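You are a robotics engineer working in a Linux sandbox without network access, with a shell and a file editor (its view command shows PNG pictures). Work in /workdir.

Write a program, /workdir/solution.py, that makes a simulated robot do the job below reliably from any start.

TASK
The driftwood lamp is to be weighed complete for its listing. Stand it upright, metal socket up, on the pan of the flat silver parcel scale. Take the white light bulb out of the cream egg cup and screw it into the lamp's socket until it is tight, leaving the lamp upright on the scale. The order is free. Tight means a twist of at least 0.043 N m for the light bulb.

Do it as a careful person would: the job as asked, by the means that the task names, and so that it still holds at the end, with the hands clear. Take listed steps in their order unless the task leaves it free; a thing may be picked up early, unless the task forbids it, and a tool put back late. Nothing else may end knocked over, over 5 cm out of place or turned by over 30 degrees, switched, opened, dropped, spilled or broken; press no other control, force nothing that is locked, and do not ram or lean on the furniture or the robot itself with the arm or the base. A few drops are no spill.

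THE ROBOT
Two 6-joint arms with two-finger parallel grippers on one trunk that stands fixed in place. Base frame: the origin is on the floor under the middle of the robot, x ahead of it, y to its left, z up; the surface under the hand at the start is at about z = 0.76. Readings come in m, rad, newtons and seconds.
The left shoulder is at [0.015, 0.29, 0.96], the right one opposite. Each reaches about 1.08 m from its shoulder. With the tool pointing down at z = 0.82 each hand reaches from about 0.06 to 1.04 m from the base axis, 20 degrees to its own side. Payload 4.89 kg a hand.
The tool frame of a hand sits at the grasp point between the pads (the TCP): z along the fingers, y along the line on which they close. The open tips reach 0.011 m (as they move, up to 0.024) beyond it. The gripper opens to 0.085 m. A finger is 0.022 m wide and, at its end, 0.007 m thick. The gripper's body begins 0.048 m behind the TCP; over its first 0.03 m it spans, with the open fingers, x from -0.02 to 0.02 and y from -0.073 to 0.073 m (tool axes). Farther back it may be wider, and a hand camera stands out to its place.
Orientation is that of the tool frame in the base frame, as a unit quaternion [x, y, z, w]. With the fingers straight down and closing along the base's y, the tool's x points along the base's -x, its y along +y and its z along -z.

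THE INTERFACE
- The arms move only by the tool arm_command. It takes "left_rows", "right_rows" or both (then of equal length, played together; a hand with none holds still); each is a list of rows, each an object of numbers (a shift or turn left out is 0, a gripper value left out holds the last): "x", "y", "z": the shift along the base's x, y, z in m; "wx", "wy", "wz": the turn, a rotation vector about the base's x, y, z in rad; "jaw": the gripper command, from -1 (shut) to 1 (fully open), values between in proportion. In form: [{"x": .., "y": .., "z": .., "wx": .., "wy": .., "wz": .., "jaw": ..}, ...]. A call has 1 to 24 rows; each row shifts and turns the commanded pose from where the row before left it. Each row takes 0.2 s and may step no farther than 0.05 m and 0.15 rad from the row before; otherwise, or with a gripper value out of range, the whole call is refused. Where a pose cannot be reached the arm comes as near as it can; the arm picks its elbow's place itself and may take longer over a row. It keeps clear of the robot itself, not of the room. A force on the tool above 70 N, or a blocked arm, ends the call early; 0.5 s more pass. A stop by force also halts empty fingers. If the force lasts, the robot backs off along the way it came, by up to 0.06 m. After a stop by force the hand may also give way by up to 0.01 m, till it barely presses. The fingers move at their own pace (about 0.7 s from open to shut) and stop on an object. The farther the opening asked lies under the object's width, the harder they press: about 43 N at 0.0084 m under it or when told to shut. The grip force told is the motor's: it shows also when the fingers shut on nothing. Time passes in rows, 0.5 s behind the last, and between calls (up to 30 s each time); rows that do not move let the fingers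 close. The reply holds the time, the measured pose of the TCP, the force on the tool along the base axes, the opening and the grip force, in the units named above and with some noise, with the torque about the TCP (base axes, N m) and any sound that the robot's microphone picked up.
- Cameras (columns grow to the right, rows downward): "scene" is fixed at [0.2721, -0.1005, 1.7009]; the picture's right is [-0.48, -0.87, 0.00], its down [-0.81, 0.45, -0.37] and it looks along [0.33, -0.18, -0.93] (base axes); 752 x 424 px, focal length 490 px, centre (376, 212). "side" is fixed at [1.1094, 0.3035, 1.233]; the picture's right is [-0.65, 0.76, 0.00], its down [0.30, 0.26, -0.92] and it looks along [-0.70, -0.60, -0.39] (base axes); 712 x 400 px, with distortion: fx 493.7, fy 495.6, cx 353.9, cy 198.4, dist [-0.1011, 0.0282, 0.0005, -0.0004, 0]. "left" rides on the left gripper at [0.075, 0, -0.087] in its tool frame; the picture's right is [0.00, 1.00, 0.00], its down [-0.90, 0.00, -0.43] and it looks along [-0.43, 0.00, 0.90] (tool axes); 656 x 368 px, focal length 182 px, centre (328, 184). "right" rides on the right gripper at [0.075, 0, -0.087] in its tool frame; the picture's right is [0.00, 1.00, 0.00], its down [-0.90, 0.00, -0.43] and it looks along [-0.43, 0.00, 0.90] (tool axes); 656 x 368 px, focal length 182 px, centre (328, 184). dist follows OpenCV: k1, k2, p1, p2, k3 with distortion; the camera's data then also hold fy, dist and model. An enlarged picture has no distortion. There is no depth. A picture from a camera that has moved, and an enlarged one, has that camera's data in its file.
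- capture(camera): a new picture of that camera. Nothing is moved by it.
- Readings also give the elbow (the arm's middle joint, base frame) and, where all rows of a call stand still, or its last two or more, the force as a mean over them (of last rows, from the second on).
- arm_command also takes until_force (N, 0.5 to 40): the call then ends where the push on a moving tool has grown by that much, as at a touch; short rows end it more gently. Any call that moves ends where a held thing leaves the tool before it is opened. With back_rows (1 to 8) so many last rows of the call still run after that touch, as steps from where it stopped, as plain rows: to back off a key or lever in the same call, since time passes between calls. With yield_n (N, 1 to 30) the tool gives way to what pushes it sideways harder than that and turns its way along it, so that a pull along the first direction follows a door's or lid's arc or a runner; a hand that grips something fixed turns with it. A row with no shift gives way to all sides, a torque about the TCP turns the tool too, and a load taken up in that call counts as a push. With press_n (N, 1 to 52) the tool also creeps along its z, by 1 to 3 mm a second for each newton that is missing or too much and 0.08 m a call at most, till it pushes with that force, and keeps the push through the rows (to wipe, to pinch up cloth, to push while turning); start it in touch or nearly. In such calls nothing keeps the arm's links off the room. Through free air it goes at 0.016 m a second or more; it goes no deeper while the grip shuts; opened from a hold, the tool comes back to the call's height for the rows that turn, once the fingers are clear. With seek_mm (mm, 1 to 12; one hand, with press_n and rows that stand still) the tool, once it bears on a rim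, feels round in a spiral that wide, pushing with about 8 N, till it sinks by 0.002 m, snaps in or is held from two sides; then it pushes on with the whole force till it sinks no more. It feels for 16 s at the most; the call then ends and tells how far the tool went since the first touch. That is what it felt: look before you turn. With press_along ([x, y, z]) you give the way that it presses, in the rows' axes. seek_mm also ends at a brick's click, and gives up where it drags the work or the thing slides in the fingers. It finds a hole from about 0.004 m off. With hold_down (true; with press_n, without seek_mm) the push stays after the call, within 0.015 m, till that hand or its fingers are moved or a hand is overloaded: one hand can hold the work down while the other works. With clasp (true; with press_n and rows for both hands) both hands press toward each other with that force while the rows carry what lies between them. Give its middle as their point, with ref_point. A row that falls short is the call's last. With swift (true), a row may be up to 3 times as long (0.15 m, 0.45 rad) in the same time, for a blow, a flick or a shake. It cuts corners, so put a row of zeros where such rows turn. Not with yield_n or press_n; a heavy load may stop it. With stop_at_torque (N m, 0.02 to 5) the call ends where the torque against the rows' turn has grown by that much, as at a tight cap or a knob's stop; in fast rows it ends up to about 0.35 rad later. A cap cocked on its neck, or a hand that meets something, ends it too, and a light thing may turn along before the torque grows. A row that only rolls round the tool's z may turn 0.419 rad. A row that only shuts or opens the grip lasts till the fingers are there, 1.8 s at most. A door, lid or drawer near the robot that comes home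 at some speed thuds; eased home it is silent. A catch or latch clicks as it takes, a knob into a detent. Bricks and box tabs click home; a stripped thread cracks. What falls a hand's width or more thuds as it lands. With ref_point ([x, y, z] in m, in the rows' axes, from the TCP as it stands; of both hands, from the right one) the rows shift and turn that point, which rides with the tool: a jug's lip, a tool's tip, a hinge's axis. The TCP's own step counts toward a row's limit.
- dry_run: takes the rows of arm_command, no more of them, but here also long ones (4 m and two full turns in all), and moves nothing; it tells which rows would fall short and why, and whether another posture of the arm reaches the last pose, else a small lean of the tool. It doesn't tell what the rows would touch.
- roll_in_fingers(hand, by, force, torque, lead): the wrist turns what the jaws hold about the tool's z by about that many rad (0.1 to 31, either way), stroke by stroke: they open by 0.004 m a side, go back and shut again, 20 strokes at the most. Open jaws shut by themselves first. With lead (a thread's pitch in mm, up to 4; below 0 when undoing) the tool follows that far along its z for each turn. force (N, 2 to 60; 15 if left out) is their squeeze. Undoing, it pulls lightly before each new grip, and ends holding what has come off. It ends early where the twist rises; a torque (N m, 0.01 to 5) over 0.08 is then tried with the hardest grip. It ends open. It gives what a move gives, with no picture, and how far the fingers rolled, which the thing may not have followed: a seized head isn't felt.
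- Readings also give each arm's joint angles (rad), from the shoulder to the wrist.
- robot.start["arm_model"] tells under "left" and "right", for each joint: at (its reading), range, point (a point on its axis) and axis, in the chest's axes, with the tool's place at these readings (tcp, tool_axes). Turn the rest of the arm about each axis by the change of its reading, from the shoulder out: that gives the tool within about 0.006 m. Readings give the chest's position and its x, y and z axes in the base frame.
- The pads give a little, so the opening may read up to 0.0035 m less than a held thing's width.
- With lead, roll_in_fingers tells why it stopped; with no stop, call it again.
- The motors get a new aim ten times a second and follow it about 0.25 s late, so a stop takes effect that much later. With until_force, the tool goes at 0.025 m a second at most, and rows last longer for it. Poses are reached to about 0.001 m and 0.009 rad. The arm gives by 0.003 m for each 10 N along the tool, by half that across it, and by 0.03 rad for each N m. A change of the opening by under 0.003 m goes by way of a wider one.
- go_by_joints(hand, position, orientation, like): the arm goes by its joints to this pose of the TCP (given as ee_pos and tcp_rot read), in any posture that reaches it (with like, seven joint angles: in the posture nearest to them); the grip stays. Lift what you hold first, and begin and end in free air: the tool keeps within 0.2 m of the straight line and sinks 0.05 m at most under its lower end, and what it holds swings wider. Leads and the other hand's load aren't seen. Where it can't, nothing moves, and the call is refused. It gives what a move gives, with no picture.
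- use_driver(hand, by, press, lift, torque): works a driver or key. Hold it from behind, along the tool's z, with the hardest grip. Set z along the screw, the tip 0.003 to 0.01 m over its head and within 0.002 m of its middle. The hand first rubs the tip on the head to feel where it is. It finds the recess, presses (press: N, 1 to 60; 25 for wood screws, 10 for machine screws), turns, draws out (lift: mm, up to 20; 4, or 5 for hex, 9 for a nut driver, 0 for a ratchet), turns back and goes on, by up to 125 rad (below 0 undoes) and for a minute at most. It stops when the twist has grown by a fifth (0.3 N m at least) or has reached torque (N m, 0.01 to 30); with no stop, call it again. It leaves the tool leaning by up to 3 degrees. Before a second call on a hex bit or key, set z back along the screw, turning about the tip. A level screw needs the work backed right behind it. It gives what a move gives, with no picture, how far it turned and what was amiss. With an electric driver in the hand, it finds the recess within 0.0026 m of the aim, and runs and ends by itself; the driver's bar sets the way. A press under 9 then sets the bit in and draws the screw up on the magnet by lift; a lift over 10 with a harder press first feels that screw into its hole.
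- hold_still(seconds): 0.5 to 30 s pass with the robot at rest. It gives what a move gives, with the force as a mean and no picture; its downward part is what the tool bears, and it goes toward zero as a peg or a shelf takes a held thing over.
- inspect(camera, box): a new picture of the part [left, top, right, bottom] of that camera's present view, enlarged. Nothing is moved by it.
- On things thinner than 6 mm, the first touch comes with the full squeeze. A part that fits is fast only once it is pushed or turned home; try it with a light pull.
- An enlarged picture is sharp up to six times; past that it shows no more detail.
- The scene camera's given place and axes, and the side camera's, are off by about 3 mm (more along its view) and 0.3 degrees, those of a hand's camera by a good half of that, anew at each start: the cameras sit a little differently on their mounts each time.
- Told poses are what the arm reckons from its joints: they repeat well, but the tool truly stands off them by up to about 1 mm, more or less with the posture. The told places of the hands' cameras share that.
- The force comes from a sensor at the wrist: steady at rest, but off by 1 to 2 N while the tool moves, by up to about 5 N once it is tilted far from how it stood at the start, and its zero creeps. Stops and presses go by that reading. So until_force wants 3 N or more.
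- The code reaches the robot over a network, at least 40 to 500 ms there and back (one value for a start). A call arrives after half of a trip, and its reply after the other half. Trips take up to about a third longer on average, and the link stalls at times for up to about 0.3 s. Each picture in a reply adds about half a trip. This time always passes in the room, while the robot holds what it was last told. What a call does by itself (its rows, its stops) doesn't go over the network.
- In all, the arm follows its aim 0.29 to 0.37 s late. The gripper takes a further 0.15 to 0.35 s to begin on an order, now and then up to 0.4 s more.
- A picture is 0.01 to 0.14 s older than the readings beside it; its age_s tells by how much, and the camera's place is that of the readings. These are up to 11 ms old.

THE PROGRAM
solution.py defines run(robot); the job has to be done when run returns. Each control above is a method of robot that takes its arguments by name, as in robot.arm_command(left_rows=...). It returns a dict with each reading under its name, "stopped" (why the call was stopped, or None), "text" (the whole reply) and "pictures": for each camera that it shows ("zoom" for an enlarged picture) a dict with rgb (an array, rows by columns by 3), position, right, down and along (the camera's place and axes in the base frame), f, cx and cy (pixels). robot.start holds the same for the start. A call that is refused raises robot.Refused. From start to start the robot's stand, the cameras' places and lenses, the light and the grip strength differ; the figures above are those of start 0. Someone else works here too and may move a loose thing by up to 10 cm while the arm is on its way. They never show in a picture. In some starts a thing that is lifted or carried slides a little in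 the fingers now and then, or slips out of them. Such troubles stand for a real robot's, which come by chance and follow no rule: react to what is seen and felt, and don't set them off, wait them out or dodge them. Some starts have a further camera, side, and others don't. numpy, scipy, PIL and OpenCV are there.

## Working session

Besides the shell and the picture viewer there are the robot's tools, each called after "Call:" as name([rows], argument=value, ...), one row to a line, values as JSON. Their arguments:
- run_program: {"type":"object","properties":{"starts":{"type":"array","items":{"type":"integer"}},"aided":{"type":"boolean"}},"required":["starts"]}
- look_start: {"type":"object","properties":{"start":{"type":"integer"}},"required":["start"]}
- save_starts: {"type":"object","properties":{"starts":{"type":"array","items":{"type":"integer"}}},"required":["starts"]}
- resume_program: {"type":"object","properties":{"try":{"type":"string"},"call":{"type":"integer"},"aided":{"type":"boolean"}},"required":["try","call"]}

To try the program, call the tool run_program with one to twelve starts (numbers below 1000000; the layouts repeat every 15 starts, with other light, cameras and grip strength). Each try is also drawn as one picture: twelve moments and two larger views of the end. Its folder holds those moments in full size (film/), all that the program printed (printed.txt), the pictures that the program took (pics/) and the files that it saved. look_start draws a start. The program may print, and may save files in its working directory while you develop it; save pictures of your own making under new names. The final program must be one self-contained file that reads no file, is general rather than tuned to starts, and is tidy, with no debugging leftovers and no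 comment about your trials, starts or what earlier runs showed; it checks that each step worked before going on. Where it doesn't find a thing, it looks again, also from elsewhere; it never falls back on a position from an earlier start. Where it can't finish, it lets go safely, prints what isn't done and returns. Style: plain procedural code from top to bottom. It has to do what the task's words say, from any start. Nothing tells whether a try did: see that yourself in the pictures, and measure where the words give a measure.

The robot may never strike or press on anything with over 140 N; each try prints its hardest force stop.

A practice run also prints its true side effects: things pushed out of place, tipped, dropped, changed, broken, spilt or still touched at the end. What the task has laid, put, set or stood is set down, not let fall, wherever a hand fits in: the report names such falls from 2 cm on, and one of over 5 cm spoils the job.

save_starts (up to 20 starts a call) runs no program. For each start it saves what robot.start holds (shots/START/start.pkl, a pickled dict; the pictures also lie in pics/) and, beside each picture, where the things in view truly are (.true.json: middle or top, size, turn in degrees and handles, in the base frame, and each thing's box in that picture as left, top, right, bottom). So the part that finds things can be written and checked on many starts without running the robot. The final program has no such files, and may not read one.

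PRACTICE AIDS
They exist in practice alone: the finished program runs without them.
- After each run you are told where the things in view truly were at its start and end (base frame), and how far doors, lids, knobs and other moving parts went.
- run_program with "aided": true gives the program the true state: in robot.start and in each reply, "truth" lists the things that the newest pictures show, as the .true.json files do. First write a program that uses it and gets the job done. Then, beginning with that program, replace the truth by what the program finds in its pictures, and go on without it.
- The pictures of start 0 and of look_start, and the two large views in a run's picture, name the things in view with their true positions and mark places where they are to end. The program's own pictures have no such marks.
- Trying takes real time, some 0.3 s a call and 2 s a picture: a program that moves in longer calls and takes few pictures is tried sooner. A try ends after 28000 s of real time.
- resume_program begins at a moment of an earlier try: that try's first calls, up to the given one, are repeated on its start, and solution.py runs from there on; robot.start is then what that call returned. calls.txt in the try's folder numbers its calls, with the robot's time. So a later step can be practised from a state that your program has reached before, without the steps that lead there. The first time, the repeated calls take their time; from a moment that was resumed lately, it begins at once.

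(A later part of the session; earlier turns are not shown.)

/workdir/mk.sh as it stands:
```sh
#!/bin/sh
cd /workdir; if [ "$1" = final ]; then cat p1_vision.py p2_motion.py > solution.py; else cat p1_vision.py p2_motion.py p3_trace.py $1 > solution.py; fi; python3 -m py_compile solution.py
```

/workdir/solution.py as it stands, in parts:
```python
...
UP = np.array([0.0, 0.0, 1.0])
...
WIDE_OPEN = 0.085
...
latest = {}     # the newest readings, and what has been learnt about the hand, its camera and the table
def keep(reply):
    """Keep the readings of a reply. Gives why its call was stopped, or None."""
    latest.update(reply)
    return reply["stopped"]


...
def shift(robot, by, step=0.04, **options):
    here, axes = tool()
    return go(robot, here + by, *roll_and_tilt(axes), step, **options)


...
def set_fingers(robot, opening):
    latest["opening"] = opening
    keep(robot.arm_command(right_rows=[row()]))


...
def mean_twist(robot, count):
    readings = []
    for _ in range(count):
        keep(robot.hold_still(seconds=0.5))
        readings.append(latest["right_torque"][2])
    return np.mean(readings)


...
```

Call:
run_program(starts=[38,39,40,41,42,43,1044,20345,77046,312347,555548,901249])

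```text
start 38: the program ran to its end; ended at 246 s after 137 calls; force stops 0; side effects: none; picture: runs/022_start38/film.png
truly, at the start (base frame, m): driftwood lamp middle [0.639, -0.044, 0.803], turned 178.0 degrees; parcel scale pan top [0.503, -0.55, 0.778], turned -90.0 degrees; lamp cord middle [0.648, -0.395, 0.764]; parcel scale middle [0.485, -0.55, 0.769], turned -90.0 degrees; lamp plug middle [0.785, -0.46, 0.769], turned 0.0 degrees; lamp switch middle [0.631, -0.014, 0.806], slid to 0.0 (shut 0.0, open 0.007); spray cleaner trigger middle [0.902, -0.635, 0.985], turned to -0.0 degrees (shut 0.0, open 20.0); spray cleaner middle [0.89, -0.6, 0.895], turned 110.0 degrees; sponge middle [0.875, -0.47, 0.776]; towel tassel middle [0.751, -0.003, 0.782]; woven basket middle [0.819, 0.077, 0.847], turned -90.0 degrees; blue egg cup middle [0.88, -0.335, 0.791], turned -90.0 degrees; towel tassel middle [0.763, -0.009, 0.778]; towel tassel middle [0.781, -0.013, 0.78]; towel tassel middle [0.796, -0.014, 0.782]; light bulb middle [0.85, -0.22, 0.819], turned -90.0 degrees
truly, at the end (base frame, m): driftwood lamp middle [0.499, -0.545, 0.843], turned 91.0 degrees; parcel scale pan top [0.503, -0.55, 0.778], turned -90.0 degrees; coffee mug middle [0.519, 0.496, 0.819], turned -90.0 degrees; light bulb middle [0.499, -0.536, 0.938], turned 78.0 degrees; china coaster middle [0.518, 0.506, 0.766], turned -90.0 degrees; footed bowl middle [0.628, 0.412, 0.794], turned -90.0 degrees; lamp switch middle [0.496, -0.536, 0.872], slid to 0.0 (shut 0.0, open 0.007); smoked glass leaf dish middle [0.674, 0.528, 0.772], turned -90.0 degrees; lamp cord middle [0.632, -0.44, 0.767]
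truly, parts that move: lamp switch slides from 0 (shut) to 7 (open) mm: 0 at the start, 0 to 0 on the way, 0 at the end; spray cleaner trigger turns from 0 (shut) to 20 (open) degrees: -0 at the start, -0 to -0 on the way, -0 at the end; parcel scale tare button slides from 0 (shut) to 2 (open) mm: -0 at the start, -0 to -0 on the way, -0 at the end; centre contact slides from 0 (shut) to 2 (open) mm: -0 at the start, -0 to 1.2 on the way, 1.2 at the end
Done: the lamp stands on the scale with its bulb screwed tight.

start 39: the program ran to its end; ended at 306 s after 145 calls; force stops 0; side effects: none; picture: runs/022_start39/film.png
truly, at the start (base frame, m): driftwood lamp middle [0.639, 0.006, 0.803], turned 178.0 degrees; parcel scale pan top [0.503, -0.5, 0.778], turned -90.0 degrees; lamp switch middle [0.631, 0.036, 0.806], slid to 0.0 (shut 0.0, open 0.007); lamp cord middle [0.648, -0.345, 0.764]; parcel scale middle [0.485, -0.5, 0.769], turned -90.0 degrees; towel tassel middle [0.751, 0.047, 0.782]; towel tassel middle [0.763, 0.041, 0.778]; woven basket middle [0.819, 0.127, 0.847], turned -90.0 degrees; towel tassel middle [0.781, 0.037, 0.78]; towel tassel middle [0.796, 0.036, 0.782]; fringed towel middle [0.812, 0.125, 0.78], its own corners [[0.87, 0.186, 0.783], [0.872, 0.063, 0.776], [0.879, 0.064, 0.797], [0.875, 0.186, 0.793]], 26% lying open; parcel scale tare button middle [0.399, -0.555, 0.779], slid to -0.0 (shut 0.0, open 0.002); towel tassel middle [0.815, 0.036, 0.782]; round wooden tray middle [0.817, 0.12, 0.771], turned -90.0 degrees; towel tassel middle [0.832, 0.036, 0.782]; towel tassel middle [0.847, 0.037, 0.781]
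truly, at the end (base frame, m): driftwood lamp middle [0.501, -0.496, 0.843], turned 84.0 degrees; parcel scale pan top [0.503, -0.5, 0.778], turned -90.0 degrees; light bulb middle [0.502, -0.487, 0.938], turned 75.0 degrees; coffee mug middle [0.519, 0.546, 0.819], turned -90.0 degrees; lamp switch middle [0.499, -0.486, 0.872], slid to 0.0 (shut 0.0, open 0.007); footed bowl middle [0.628, 0.462, 0.794], turned -90.0 degrees; china coaster middle [0.518, 0.556, 0.766], turned -90.0 degrees; lamp cord middle [0.633, -0.39, 0.767]; parcel scale middle [0.485, -0.5, 0.769], turned -90.0 degrees; smoked glass leaf dish middle [0.674, 0.578, 0.772], turned -90.0 degrees
truly, parts that move: lamp switch slides from 0 (shut) to 7 (open) mm: 0 at the start, 0 to 0 on the way, 0 at the end; parcel scale tare button slides from 0 (shut) to 2 (open) mm: -0 at the start, -0 to -0 on the way, -0 at the end; spray cleaner trigger turns from 0 (shut) to 20 (open) degrees: -0 at the start, -0 to -0 on the way, -0 at the end; centre contact slides from 0 (shut) to 2 (open) mm: -0 at the start, -0 to 1.2 on the way, 1.2 at the end
Done: the lamp stands on the scale with its bulb screwed tight.

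start 40: the program ran to its end; ended at 254 s after 138 calls; force stops 0; side effects: none; picture: runs/022_start40/film.png
truly, at the start (base frame, m): driftwood lamp middle [0.689, -0.044, 0.803], turned 178.0 degrees; parcel scale pan top [0.553, -0.55, 0.778], turned -90.0 degrees; parcel scale middle [0.535, -0.55, 0.769], turned -90.0 degrees; parcel scale tare button middle [0.449, -0.605, 0.779], slid to -0.0 (shut 0.0, open 0.002); lamp cord middle [0.698, -0.395, 0.764]; lamp plug middle [0.835, -0.46, 0.769], turned 0.0 degrees; towel tassel middle [0.801, -0.003, 0.782]; woven basket middle [0.869, 0.077, 0.847], turned -90.0 degrees; spray cleaner trigger middle [0.952, -0.635, 0.985], turned to -0.0 degrees (shut 0.0, open 20.0); towel tassel middle [0.813, -0.009, 0.778]; towel tassel middle [0.831, -0.013, 0.78]; spray cleaner middle [0.94, -0.6, 0.895], turned 110.0 degrees; towel tassel middle [0.846, -0.014, 0.782]; fringed towel middle [0.861, 0.075, 0.78], its own corners [[0.92, 0.136, 0.783], [0.922, 0.013, 0.776], [0.929, 0.014, 0.797], [0.925, 0.136, 0.793]], 26% lying open; towel tassel middle [0.865, -0.014, 0.782]; plastic wrap middle [0.863, 0.229, 0.798]
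truly, at the end (base frame, m): driftwood lamp middle [0.556, -0.542, 0.843], turned 97.0 degrees; parcel scale pan top [0.553, -0.55, 0.778], turned -90.0 degrees; coffee mug middle [0.569, 0.496, 0.819], turned -90.0 degrees; light bulb middle [0.555, -0.533, 0.938], turned 72.0 degrees; china coaster middle [0.568, 0.506, 0.766], turned -90.0 degrees; footed bowl middle [0.678, 0.412, 0.794], turned -90.0 degrees; lamp switch middle [0.552, -0.534, 0.872], slid to 0.0 (shut 0.0, open 0.007); right long flap middle [0.585, 0.744, 0.931], turned to 104.0 degrees (shut 0.0, open 150.0)
truly, parts that move: parcel scale tare button slides from 0 (shut) to 2 (open) mm: -0 at the start, -0 to -0 on the way, -0 at the end; spray cleaner trigger turns from 0 (shut) to 20 (open) degrees: -0 at the start, -0 to -0 on the way, -0 at the end; right long flap turns from 0 (shut) to 150 (open) degrees: 104 at the start, 104 to 104 on the way, 104 at the end; lamp switch slides from 0 (shut) to 7 (open) mm: 0 at the start, 0 to 0 on the way, 0 at the end; centre contact slides from 0 (shut) to 2 (open) mm: -0 at the start, -0 to 1.2 on the way, 1.2 at the end
Done: the lamp stands on the scale with its bulb screwed tight.

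start 41: the program ran to its end; ended at 256 s after 145 calls; force stops 0; side effects: none; picture: runs/022_start41/film.png
truly, at the start (base frame, m): driftwood lamp middle [0.639, -0.044, 0.803], turned 178.0 degrees; parcel scale pan top [0.503, -0.55, 0.778], turned -90.0 degrees; lamp cord middle [0.648, -0.395, 0.764]; parcel scale middle [0.485, -0.55, 0.769], turned -90.0 degrees; lamp plug middle [0.785, -0.46, 0.769], turned 0.0 degrees; parcel scale tare button middle [0.399, -0.605, 0.779], slid to -0.0 (shut 0.0, open 0.002); sponge middle [0.875, -0.47, 0.776]; spray cleaner middle [0.89, -0.6, 0.895], turned 110.0 degrees; woven basket middle [0.819, 0.078, 0.847], turned -90.0 degrees; spray cleaner trigger middle [0.903, -0.634, 0.985], turned to -0.0 degrees (shut 0.0, open 20.0); towel tassel middle [0.751, -0.003, 0.782]; blue egg cup middle [0.88, -0.335, 0.791], turned -90.0 degrees; towel tassel middle [0.763, -0.008, 0.778]; light bulb middle [0.85, -0.22, 0.819], turned -90.0 degrees; towel tassel middle [0.781, -0.013, 0.78]; fringed towel middle [0.811, 0.075, 0.78], its own corners [[0.87, 0.136, 0.783], [0.872, 0.013, 0.776], [0.879, 0.014, 0.797], [0.875, 0.136, 0.793]], 26% lying open
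truly, at the end (base frame, m): driftwood lamp middle [0.506, -0.544, 0.843], turned 80.0 degrees; parcel scale pan top [0.503, -0.55, 0.778], turned -90.0 degrees; coffee mug middle [0.519, 0.496, 0.819], turned -90.0 degrees; light bulb middle [0.508, -0.536, 0.938], turned -1.0 degrees; china coaster middle [0.518, 0.506, 0.766], turned -90.0 degrees; footed bowl middle [0.627, 0.413, 0.794], turned -90.0 degrees; lamp switch middle [0.505, -0.535, 0.872], slid to 0.0 (shut 0.0, open 0.007); smoked glass leaf dish middle [0.674, 0.528, 0.772], turned -90.0 degrees; lamp cord middle [0.635, -0.439, 0.766]
truly, parts that move: parcel scale tare button slides from 0 (shut) to 2 (open) mm: -0 at the start, -0 to -0 on the way, -0 at the end; spray cleaner trigger turns from 0 (shut) to 20 (open) degrees: -0 at the start, -0 to -0 on the way, -0 at the end; lamp switch slides from 0 (shut) to 7 (open) mm: 0 at the start, 0 to 0 on the way, 0 at the end; centre contact slides from 0 (shut) to 2 (open) mm: -0 at the start, -0 to -0 on the way, -0 at the end
Done: the lamp stands on the scale with its bulb screwed tight.

start 42: the program ran to its end; ended at 249 s after 146 calls; force stops 0; side effects: none; picture: runs/022_start42/film.png
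truly, at the start (base frame, m): driftwood lamp middle [0.689, -0.044, 0.803], turned 178.0 degrees; parcel scale pan top [0.553, -0.55, 0.778], turned -90.0 degrees; lamp switch middle [0.681, -0.014, 0.806], slid to 0.0 (shut 0.0, open 0.007); parcel scale middle [0.535, -0.55, 0.769], turned -90.0 degrees; towel tassel middle [0.801, -0.003, 0.782]; lamp cord middle [0.698, -0.395, 0.764]; towel tassel middle [0.813, -0.008, 0.778]; parcel scale tare button middle [0.449, -0.605, 0.779], slid to -0.0 (shut 0.0, open 0.002); woven basket middle [0.869, 0.078, 0.847], turned -90.0 degrees; towel tassel middle [0.831, -0.013, 0.78]; towel tassel middle [0.846, -0.014, 0.782]; fringed towel middle [0.861, 0.075, 0.78], its own corners [[0.92, 0.136, 0.783], [0.922, 0.013, 0.776], [0.929, 0.014, 0.797], [0.925, 0.136, 0.793]], 26% lying open; towel tassel middle [0.865, -0.014, 0.782]; round wooden tray middle [0.866, 0.07, 0.771], turned -90.0 degrees; towel tassel middle [0.882, -0.014, 0.782]; towel tassel middle [0.897, -0.013, 0.781]
truly, at the end (base frame, m): driftwood lamp middle [0.556, -0.542, 0.843], turned 90.0 degrees; parcel scale pan top [0.553, -0.55, 0.778], turned -90.0 degrees; coffee mug middle [0.569, 0.496, 0.819], turned -90.0 degrees; light bulb middle [0.556, -0.533, 0.938], turned 79.0 degrees; china coaster middle [0.568, 0.506, 0.766], turned -90.0 degrees; footed bowl middle [0.677, 0.413, 0.794], turned -90.0 degrees; lamp switch middle [0.552, -0.533, 0.872], slid to 0.0 (shut 0.0, open 0.007)
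truly, parts that move: lamp switch slides from 0 (shut) to 7 (open) mm: 0 at the start, 0 to 0 on the way, 0 at the end; parcel scale tare button slides from 0 (shut) to 2 (open) mm: -0 at the start, -0 to -0 on the way, -0 at the end; spray cleaner trigger turns from 0 (shut) to 20 (open) degrees: -0 at the start, -0 to -0 on the way, -0 at the end; centre contact slides from 0 (shut) to 2 (open) mm: -0 at the start, -0 to 1.2 on the way, 1.2 at the end
Done: the lamp stands on the scale with its bulb screwed tight.

start 43: the program ran to its end; ended at 240 s after 142 calls; force stops 0; side effects: none; picture: runs/022_start43/film.png
truly, at the start (base frame, m): driftwood lamp middle [0.639, -0.044, 0.803], turned 178.0 degrees; parcel scale pan top [0.503, -0.55, 0.778], turned -90.0 degrees; parcel scale middle [0.485, -0.55, 0.769], turned -90.0 degrees; parcel scale tare button middle [0.399, -0.605, 0.779], slid to -0.0 (shut 0.0, open 0.002); lamp cord middle [0.648, -0.395, 0.764]; woven basket middle [0.819, 0.078, 0.847], turned -90.0 degrees; towel tassel middle [0.751, -0.003, 0.782]; plastic wrap middle [0.813, 0.229, 0.798]; towel tassel middle [0.763, -0.008, 0.778]; fringed towel middle [0.811, 0.075, 0.78], its own corners [[0.87, 0.136, 0.783], [0.872, 0.013, 0.776], [0.879, 0.014, 0.797], [0.875, 0.136, 0.793]], 26% lying open; towel tassel middle [0.781, -0.013, 0.78]; espresso cup middle [0.801, 0.229, 0.797], turned -90.0 degrees; lamp plug middle [0.785, -0.46, 0.769], turned 0.0 degrees; towel tassel middle [0.796, -0.014, 0.782]; round wooden tray middle [0.816, 0.07, 0.771], turned -90.0 degrees; towel tassel middle [0.815, -0.014, 0.782]
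truly, at the end (base frame, m): driftwood lamp middle [0.5, -0.54, 0.843], turned 90.0 degrees; parcel scale pan top [0.503, -0.55, 0.778], turned -90.0 degrees; coffee mug middle [0.519, 0.496, 0.819], turned -90.0 degrees; light bulb middle [0.5, -0.531, 0.938], turned 74.0 degrees; china coaster middle [0.518, 0.506, 0.766], turned -90.0 degrees; footed bowl middle [0.627, 0.413, 0.794], turned -90.0 degrees; lamp switch middle [0.497, -0.531, 0.872], slid to 0.0 (shut 0.0, open 0.007); right long flap middle [0.535, 0.744, 0.931], turned to 104.0 degrees (shut 0.0, open 150.0); smoked glass leaf dish middle [0.674, 0.528, 0.772], turned -90.0 degrees; lamp cord middle [0.631, -0.441, 0.766]
truly, parts that move: parcel scale tare button slides from 0 (shut) to 2 (open) mm: -0 at the start, -0 to -0 on the way, -0 at the end; right long flap turns from 0 (shut) to 150 (open) degrees: 104 at the start, 104 to 104 on the way, 104 at the end; spray cleaner trigger turns from 0 (shut) to 20 (open) degrees: -0 at the start, -0 to -0 on the way, -0 at the end; lamp switch slides from 0 (shut) to 7 (open) mm: 0 at the start, 0 to 0 on the way, 0 at the end; centre contact slides from 0 (shut) to 2 (open) mm: -0 at the start, -0 to 1.2 on the way, 1.2 at the end
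Done: the lamp stands on the scale with its bulb screwed tight.

start 1044: the program ran to its end; ended at 288 s after 147 calls; force stops 0; side effects: none; picture: runs/022_start1044/film.png
truly, at the start (base frame, m): driftwood lamp middle [0.639, 0.006, 0.803], turned 178.0 degrees; parcel scale pan top [0.503, -0.5, 0.778], turned -90.0 degrees; parcel scale middle [0.485, -0.5, 0.769], turned -90.0 degrees; parcel scale tare button middle [0.399, -0.555, 0.779], slid to -0.0 (shut 0.0, open 0.002); lamp cord middle [0.648, -0.345, 0.764]; towel tassel middle [0.751, 0.047, 0.782]; towel tassel middle [0.763, 0.042, 0.778]; woven basket middle [0.819, 0.128, 0.847], turned -90.0 degrees; towel tassel middle [0.781, 0.037, 0.78]; towel tassel middle [0.796, 0.036, 0.782]; towel tassel middle [0.815, 0.036, 0.782]; fringed towel middle [0.811, 0.125, 0.78], its own corners [[0.87, 0.186, 0.783], [0.872, 0.063, 0.776], [0.879, 0.064, 0.797], [0.875, 0.186, 0.793]], 26% lying open; lamp plug middle [0.785, -0.41, 0.769], turned 0.0 degrees; towel tassel middle [0.832, 0.036, 0.782]; round wooden tray middle [0.816, 0.12, 0.771], turned -90.0 degrees; towel tassel middle [0.847, 0.037, 0.781]
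truly, at the end (base frame, m): driftwood lamp middle [0.504, -0.492, 0.843], turned 86.0 degrees; parcel scale pan top [0.503, -0.5, 0.778], turned -90.0 degrees; light bulb middle [0.504, -0.483, 0.938], turned 77.0 degrees; coffee mug middle [0.519, 0.546, 0.819], turned -90.0 degrees; lamp switch middle [0.501, -0.482, 0.872], slid to 0.0 (shut 0.0, open 0.007); footed bowl middle [0.627, 0.463, 0.794], turned -90.0 degrees; china coaster middle [0.518, 0.556, 0.766], turned -90.0 degrees; lamp cord middle [0.633, -0.389, 0.766]; parcel scale middle [0.485, -0.5, 0.769], turned -90.0 degrees; smoked glass leaf dish middle [0.674, 0.578, 0.772], turned -90.0 degrees
truly, parts that move: parcel scale tare button slides from 0 (shut) to 2 (open) mm: -0 at the start, -0 to -0 on the way, -0 at the end; spray cleaner trigger turns from 0 (shut) to 20 (open) degrees: -0 at the start, -0 to -0 on the way, -0 at the end; lamp switch slides from 0 (shut) to 7 (open) mm: 0 at the start, 0 to 0 on the way, 0 at the end; centre contact slides from 0 (shut) to 2 (open) mm: -0 at the start, -0 to 1.2 on the way, 1.2 at the end
Done: the lamp stands on the scale with its bulb screwed tight.

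start 20345: the program ran to its end; ended at 268 s after 141 calls; force stops 0; side effects: none; picture: runs/022_start20345/film.png
truly, at the start (base frame, m): driftwood lamp middle [0.639, -0.044, 0.803], turned 178.0 degrees; parcel scale pan top [0.503, -0.55, 0.778], turned -90.0 degrees; lamp switch middle [0.631, -0.014, 0.806], slid to 0.0 (shut 0.0, open 0.007); lamp cord middle [0.648, -0.395, 0.764]; parcel scale middle [0.485, -0.55, 0.769], turned -90.0 degrees; towel tassel middle [0.751, -0.003, 0.782]; towel tassel middle [0.763, -0.008, 0.778]; woven basket middle [0.819, 0.078, 0.847], turned -90.0 degrees; towel tassel middle [0.781, -0.013, 0.78]; towel tassel middle [0.796, -0.014, 0.782]; lamp plug middle [0.785, -0.46, 0.769], turned 0.0 degrees; towel tassel middle [0.815, -0.014, 0.782]; fringed towel middle [0.811, 0.075, 0.78], its own corners [[0.87, 0.136, 0.783], [0.872, 0.013, 0.776], [0.879, 0.014, 0.797], [0.875, 0.136, 0.793]], 26% lying open; parcel scale tare button middle [0.399, -0.605, 0.779], slid to -0.0 (shut 0.0, open 0.002); towel tassel middle [0.832, -0.014, 0.782]; round wooden tray middle [0.816, 0.07, 0.771], turned -90.0 degrees
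truly, at the end (base frame, m): driftwood lamp middle [0.496, -0.542, 0.843], turned 84.0 degrees; parcel scale pan top [0.503, -0.55, 0.778], turned -90.0 degrees; coffee mug middle [0.519, 0.496, 0.819], turned -90.0 degrees; light bulb middle [0.497, -0.533, 0.938], turned 72.0 degrees; china coaster middle [0.518, 0.506, 0.766], turned -90.0 degrees; footed bowl middle [0.627, 0.413, 0.794], turned -90.0 degrees; lamp switch middle [0.494, -0.533, 0.872], slid to 0.0 (shut 0.0, open 0.007); smoked glass leaf dish middle [0.674, 0.528, 0.772], turned -90.0 degrees; lamp cord middle [0.632, -0.44, 0.767]
truly, parts that move: lamp switch slides from 0 (shut) to 7 (open) mm: 0 at the start, 0 to 0 on the way, 0 at the end; parcel scale tare button slides from 0 (shut) to 2 (open) mm: -0 at the start, -0 to -0 on the way, -0 at the end; spray cleaner trigger turns from 0 (shut) to 20 (open) degrees: -0 at the start, -0 to -0 on the way, -0 at the end; centre contact slides from 0 (shut) to 2 (open) mm: -0 at the start, -0 to 1.2 on the way, 1.2 at the end
Done: the lamp stands on the scale with its bulb screwed tight.

start 77046: the program ran to its end; ended at 265 s after 143 calls; force stops 0; side effects: none; picture: runs/022_start77046/film.png
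truly, at the start (base frame, m): driftwood lamp middle [0.639, 0.006, 0.803], turned 178.0 degrees; parcel scale pan top [0.503, -0.5, 0.778], turned -90.0 degrees; lamp cord middle [0.648, -0.345, 0.764]; parcel scale middle [0.485, -0.5, 0.769], turned -90.0 degrees; lamp plug middle [0.785, -0.41, 0.769], turned 0.0 degrees; towel tassel middle [0.751, 0.047, 0.782]; towel tassel middle [0.763, 0.041, 0.778]; woven basket middle [0.819, 0.127, 0.847], turned -90.0 degrees; spray cleaner middle [0.89, -0.55, 0.895], turned 110.0 degrees; towel tassel middle [0.781, 0.037, 0.78]; towel tassel middle [0.796, 0.036, 0.782]; fringed towel middle [0.812, 0.125, 0.78], its own corners [[0.87, 0.186, 0.783], [0.872, 0.063, 0.776], [0.879, 0.064, 0.797], [0.875, 0.186, 0.793]], 26% lying open; parcel scale tare button middle [0.399, -0.555, 0.779], slid to -0.0 (shut 0.0, open 0.002); sponge middle [0.875, -0.42, 0.776]; towel tassel middle [0.815, 0.036, 0.782]; round wooden tray middle [0.817, 0.12, 0.771], turned -90.0 degrees
truly, at the end (base frame, m): driftwood lamp middle [0.497, -0.495, 0.843], turned 86.0 degrees; parcel scale pan top [0.503, -0.5, 0.778], turned -90.0 degrees; light bulb middle [0.497, -0.486, 0.938], turned 80.0 degrees; coffee mug middle [0.519, 0.546, 0.819], turned -90.0 degrees; lamp switch middle [0.494, -0.486, 0.872], slid to 0.0 (shut 0.0, open 0.007); footed bowl middle [0.628, 0.462, 0.794], turned -90.0 degrees; china coaster middle [0.518, 0.556, 0.766], turned -90.0 degrees; lamp cord middle [0.631, -0.39, 0.766]; parcel scale middle [0.485, -0.5, 0.769], turned -90.0 degrees; smoked glass leaf dish middle [0.674, 0.578, 0.772], turned -90.0 degrees; right long flap middle [0.535, 0.794, 0.931], turned to 104.0 degrees (shut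 0.0, open 150.0)
truly, parts that move: parcel scale tare button slides from 0 (shut) to 2 (open) mm: -0 at the start, -0 to -0 on the way, -0 at the end; right long flap turns from 0 (shut) to 150 (open) degrees: 104 at the start, 104 to 104 on the way, 104 at the end; spray cleaner trigger turns from 0 (shut) to 20 (open) degrees: -0 at the start, -0 to -0 on the way, -0 at the end; lamp switch slides from 0 (shut) to 7 (open) mm: 0 at the start, 0 to 0 on the way, 0 at the end; centre contact slides from 0 (shut) to 2 (open) mm: -0 at the start, -0 to -0 on the way, -0 at the end
Done: the lamp stands on the scale with its bulb screwed tight.

start 312347: the program ran to its end; ended at 294 s after 142 calls; force stops 0; side effects: none; picture: runs/022_start312347/film.png
truly, at the start (base frame, m): driftwood lamp middle [0.639, -0.044, 0.803], turned 178.0 degrees; parcel scale pan top [0.503, -0.55, 0.778], turned -90.0 degrees; parcel scale middle [0.485, -0.55, 0.769], turned -90.0 degrees; lamp cord middle [0.648, -0.395, 0.764]; parcel scale tare button middle [0.399, -0.605, 0.779], slid to -0.0 (shut 0.0, open 0.002); woven basket middle [0.819, 0.078, 0.847], turned -90.0 degrees; towel tassel middle [0.751, -0.003, 0.782]; towel tassel middle [0.763, -0.008, 0.778]; towel tassel middle [0.781, -0.013, 0.78]; fringed towel middle [0.811, 0.075, 0.78], its own corners [[0.87, 0.136, 0.783], [0.872, 0.013, 0.776], [0.879, 0.014, 0.797], [0.875, 0.136, 0.793]], 26% lying open; towel tassel middle [0.796, -0.014, 0.782]; plastic wrap middle [0.813, 0.229, 0.798]; round wooden tray middle [0.816, 0.07, 0.771], turned -90.0 degrees; espresso cup middle [0.801, 0.229, 0.797], turned -90.0 degrees; square saucer middle [0.813, 0.228, 0.767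], turned -88.0 degrees; lamp plug middle [0.785, -0.46, 0.769], turned 0.0 degrees
truly, at the end (base frame, m): driftwood lamp middle [0.503, -0.547, 0.843], turned 87.0 degrees; parcel scale pan top [0.503, -0.55, 0.778], turned -90.0 degrees; coffee mug middle [0.519, 0.496, 0.819], turned -90.0 degrees; light bulb middle [0.504, -0.538, 0.938], turned 74.0 degrees; china coaster middle [0.518, 0.506, 0.766], turned -90.0 degrees; footed bowl middle [0.627, 0.413, 0.794], turned -90.0 degrees; lamp switch middle [0.5, -0.538, 0.872], slid to 0.0 (shut 0.0, open 0.007); smoked glass leaf dish middle [0.674, 0.528, 0.772], turned -90.0 degrees; lamp cord middle [0.633, -0.44, 0.767]
truly, parts that move: parcel scale tare button slides from 0 (shut) to 2 (open) mm: -0 at the start, -0 to -0 on the way, -0 at the end; spray cleaner trigger turns from 0 (shut) to 20 (open) degrees: -0 at the start, -0 to -0 on the way, -0 at the end; lamp switch slides from 0 (shut) to 7 (open) mm: 0 at the start, 0 to 0 on the way, 0 at the end; centre contact slides from 0 (shut) to 2 (open) mm: -0 at the start, -0 to -0 on the way, -0 at the end
Done: the lamp stands on the scale with its bulb screwed tight.

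start 555548: the program ran to its end; ended at 301 s after 146 calls; force stops 0; side effects: none; picture: runs/022_start555548/film.png
truly, at the start (base frame, m): driftwood lamp middle [0.639, -0.044, 0.803], turned 178.0 degrees; parcel scale pan top [0.503, -0.55, 0.778], turned -90.0 degrees; lamp switch middle [0.631, -0.014, 0.806], slid to 0.0 (shut 0.0, open 0.007); parcel scale middle [0.485, -0.55, 0.769], turned -90.0 degrees; lamp cord middle [0.648, -0.395, 0.764]; towel tassel middle [0.751, -0.003, 0.782]; woven basket middle [0.819, 0.078, 0.847], turned -90.0 degrees; towel tassel middle [0.763, -0.008, 0.778]; parcel scale tare button middle [0.399, -0.605, 0.779], slid to -0.0 (shut 0.0, open 0.002); towel tassel middle [0.781, -0.013, 0.78]; towel tassel middle [0.796, -0.014, 0.782]; fringed towel middle [0.811, 0.075, 0.78], its own corners [[0.87, 0.136, 0.783], [0.872, 0.013, 0.776], [0.879, 0.014, 0.797], [0.875, 0.136, 0.793]], 26% lying open; towel tassel middle [0.815, -0.014, 0.782]; round wooden tray middle [0.816, 0.07, 0.771], turned -90.0 degrees; towel tassel middle [0.832, -0.014, 0.782]; towel tassel middle [0.847, -0.013, 0.781]
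truly, at the end (base frame, m): driftwood lamp middle [0.496, -0.546, 0.843], turned 86.0 degrees; parcel scale pan top [0.503, -0.55, 0.778], turned -90.0 degrees; coffee mug middle [0.519, 0.496, 0.819], turned -90.0 degrees; light bulb middle [0.497, -0.537, 0.938], turned 72.0 degrees; china coaster middle [0.518, 0.506, 0.766], turned -90.0 degrees; footed bowl middle [0.627, 0.413, 0.794], turned -90.0 degrees; lamp switch middle [0.494, -0.537, 0.872], slid to 0.0 (shut 0.0, open 0.007); smoked glass leaf dish middle [0.674, 0.528, 0.772], turned -90.0 degrees; lamp cord middle [0.632, -0.441, 0.766]
truly, parts that move: lamp switch slides from 0 (shut) to 7 (open) mm: 0 at the start, 0 to 0 on the way, 0 at the end; parcel scale tare button slides from 0 (shut) to 2 (open) mm: -0 at the start, -0 to -0 on the way, -0 at the end; centre contact slides from 0 (shut) to 2 (open) mm: -0 at the start, -0 to 1.2 on the way, 1.2 at the end
Done: the lamp stands on the scale with its bulb screwed tight.

start 901249: the program ran to its end; ended at 273 s after 153 calls; force stops 0; side effects: none; picture: runs/022_start901249/film.png
truly, at the start (base frame, m): driftwood lamp middle [0.689, -0.044, 0.803], turned 178.0 degrees; parcel scale pan top [0.553, -0.55, 0.778], turned -90.0 degrees; parcel scale middle [0.535, -0.55, 0.769], turned -90.0 degrees; lamp switch middle [0.681, -0.014, 0.806], slid to 0.0 (shut 0.0, open 0.007); lamp cord middle [0.698, -0.395, 0.764]; parcel scale tare button middle [0.449, -0.605, 0.779], slid to -0.0 (shut 0.0, open 0.002); lamp plug middle [0.835, -0.46, 0.769], turned 0.0 degrees; towel tassel middle [0.801, -0.003, 0.782]; towel tassel middle [0.813, -0.009, 0.778]; woven basket middle [0.869, 0.077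, 0.847], turned -90.0 degrees; towel tassel middle [0.831, -0.013, 0.78]; towel tassel middle [0.846, -0.014, 0.782]; spray cleaner middle [0.94, -0.6, 0.895], turned 110.0 degrees; sponge middle [0.925, -0.47, 0.776]; fringed towel middle [0.861, 0.075, 0.78], its own corners [[0.92, 0.136, 0.783], [0.922, 0.013, 0.776], [0.929, 0.014, 0.797], [0.925, 0.136, 0.793]], 26% lying open; towel tassel middle [0.865, -0.014, 0.782]
truly, at the end (base frame, m): driftwood lamp middle [0.549, -0.539, 0.843], turned 90.0 degrees; parcel scale pan top [0.553, -0.55, 0.778], turned -90.0 degrees; coffee mug middle [0.569, 0.496, 0.819], turned -90.0 degrees; light bulb middle [0.549, -0.53, 0.938], turned 68.0 degrees; china coaster middle [0.568, 0.506, 0.766], turned -90.0 degrees; lamp switch middle [0.545, -0.53, 0.872], slid to 0.0 (shut 0.0, open 0.007); footed bowl middle [0.678, 0.412, 0.794], turned -90.0 degrees
truly, parts that move: lamp switch slides from 0 (shut) to 7 (open) mm: 0 at the start, 0 to 0 on the way, 0 at the end; parcel scale tare button slides from 0 (shut) to 2 (open) mm: -0 at the start, -0 to -0 on the way, -0 at the end; centre contact slides from 0 (shut) to 2 (open) mm: -0 at the start, -0 to -0 on the way, -0 at the end
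Done: the lamp stands on the scale with its bulb screwed tight.
```

```bash
cd /workdir && cp solution.py my/solution_final.py && python3 - <<'EOF'
import glob,subprocess
fs=[sorted(glob.glob(d+'/pics/*_zoom.png'))[-1] for d in sorted(glob.glob('runs/022_*'))]
import cv2,numpy as np
ims=[]
for d in sorted(glob.glob('runs/022_*')):
    im=cv2.imread(d+'/film.png')[680:900,700:1000]; im=cv2.resize(im,(210,154),interpolation=cv2.INTER_AREA)
    cv2.putText(im,d.split('start')[-1],(3,12),0,0.4,(0,255,255),1); ims.append(im)
cv2.imwrite('my/ends.png',np.vstack([np.hstack(ims[:6]),np.hstack(ims[6:])]))
EOF
tail -7 runs/022_start77046/calls.txt; cat > x1.py <<'EOF'

def run(robot):
    latest.update({"opening": 0.052, "strength": 38, "camera error": np.zeros(3)})
    keep(robot.start)
    a = mean_twist(robot, 8)
    set_fingers(robot, WIDE_OPEN)
    z = mean_twist(robot, 16)
    print('held', round(a, 3), 'free', round(z, 3), 'twist', round(a - z, 3))
    shift(robot, 0.09 * UP, 0.02)
EOF
./mk.sh x1.py
```

```text
137 256.3 s hold_still
138 257.6 s hold_still
139 258.9 s arm_command
140 260.5 s arm_command
141 262.4 s arm_command
142 262.6 s inspect
143 265.1 s arm_command
```

View /workdir/my/ends.png

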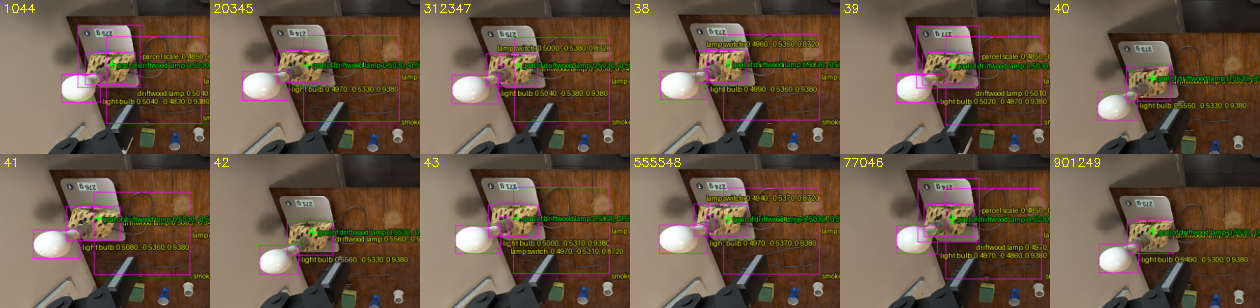

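Call:
resume_program(try="022_start77046", call=139)

```text
start 77046: the program ran to its end; ended at 292 s after 26 calls; force stops 0; side effects: none; picture: runs/023_start77046/film.png
truly, at the start (base frame, m): driftwood lamp middle [0.639, 0.006, 0.803], turned 178.0 degrees; parcel scale pan top [0.503, -0.5, 0.778], turned -90.0 degrees; lamp cord middle [0.648, -0.345, 0.764]; parcel scale middle [0.485, -0.5, 0.769], turned -90.0 degrees; lamp plug middle [0.785, -0.41, 0.769], turned 0.0 degrees; towel tassel middle [0.751, 0.047, 0.782]; towel tassel middle [0.763, 0.041, 0.778]; woven basket middle [0.819, 0.127, 0.847], turned -90.0 degrees; spray cleaner middle [0.89, -0.55, 0.895], turned 110.0 degrees; towel tassel middle [0.781, 0.037, 0.78]; towel tassel middle [0.796, 0.036, 0.782]; fringed towel middle [0.812, 0.125, 0.78], its own corners [[0.87, 0.186, 0.783], [0.872, 0.063, 0.776], [0.879, 0.064, 0.797], [0.875, 0.186, 0.793]], 26% lying open; parcel scale tare button middle [0.399, -0.555, 0.779], slid to -0.0 (shut 0.0, open 0.002); sponge middle [0.875, -0.42, 0.776]; towel tassel middle [0.815, 0.036, 0.782]; round wooden tray middle [0.817, 0.12, 0.771], turned -90.0 degrees
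truly, at the end (base frame, m): driftwood lamp middle [0.497, -0.495, 0.843], turned 86.0 degrees; parcel scale pan top [0.503, -0.5, 0.778], turned -90.0 degrees; light bulb middle [0.498, -0.486, 0.938], turned 79.0 degrees; lamp switch middle [0.494, -0.486, 0.872], slid to 0.0 (shut 0.0, open 0.007); parcel scale middle [0.485, -0.5, 0.769], turned -90.0 degrees; parcel scale tare button middle [0.399, -0.555, 0.779], slid to -0.0 (shut 0.0, open 0.002); coffee mug middle [0.519, 0.546, 0.819], turned -90.0 degrees; lamp cord middle [0.632, -0.391, 0.766]; footed bowl middle [0.628, 0.462, 0.794], turned -90.0 degrees; china coaster middle [0.518, 0.556, 0.766], turned -90.0 degrees; lamp plug middle [0.785, -0.41, 0.769], turned 0.0 degrees; spray cleaner trigger middle [0.902, -0.585, 0.985], turned to -0.0 degrees (shut 0.0, open 20.0); smoked glass leaf dish middle [0.674, 0.578, 0.772], turned -90.0 degrees; right long flap middle [0.535, 0.794, 0.931], turned to 104.0 degrees (shut 0.0, open 150.0); spray cleaner middle [0.89, -0.55, 0.895], turned 110.0 degrees
truly, parts that move: parcel scale tare button slides from 0 (shut) to 2 (open) mm: -0 at the start, -0 to -0 on the way, -0 at the end; lamp switch slides from 0 (shut) to 7 (open) mm: 0 at the start, 0 to 0 on the way, 0 at the end; spray cleaner trigger turns from 0 (shut) to 20 (open) degrees: -0 at the start, -0 to -0 on the way, -0 at the end; right long flap turns from 0 (shut) to 150 (open) degrees: 104 at the start, 104 to 104 on the way, 104 at the end
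held 0.05 free -0.024 twist 0.074
```

```bash
cd /workdir && ./mk.sh final && cmp solution.py runs/022_start38/solution.py && cmp solution.py my/solution_final.py && echo identical && tail -16 solution.py
```

```text
identical


def run(robot):
    latest.update({"opening": WIDE_OPEN, "strength": 43.0, "camera error": np.zeros(3)})
    keep(robot.start)
    undone = "the lamp is not standing on the scale, and the bulb is not in it"
    try:
        latest["camera"] = hand_camera(robot)
        go(robot, LEFT_HAND_ASIDE, 0.0, hand="left")
        lamp = put_lamp_on_scale(robot)
        undone = "the bulb is not tight in the lamp"
        check_result(robot, put_bulb_in_lamp(robot, lamp))
        print("Done: the lamp stands on the scale with its bulb screwed tight.")
    except (RuntimeError, robot.Refused) as trouble:
        print(f"Not done: {undone} ({trouble}).")
        let_go(robot)
```

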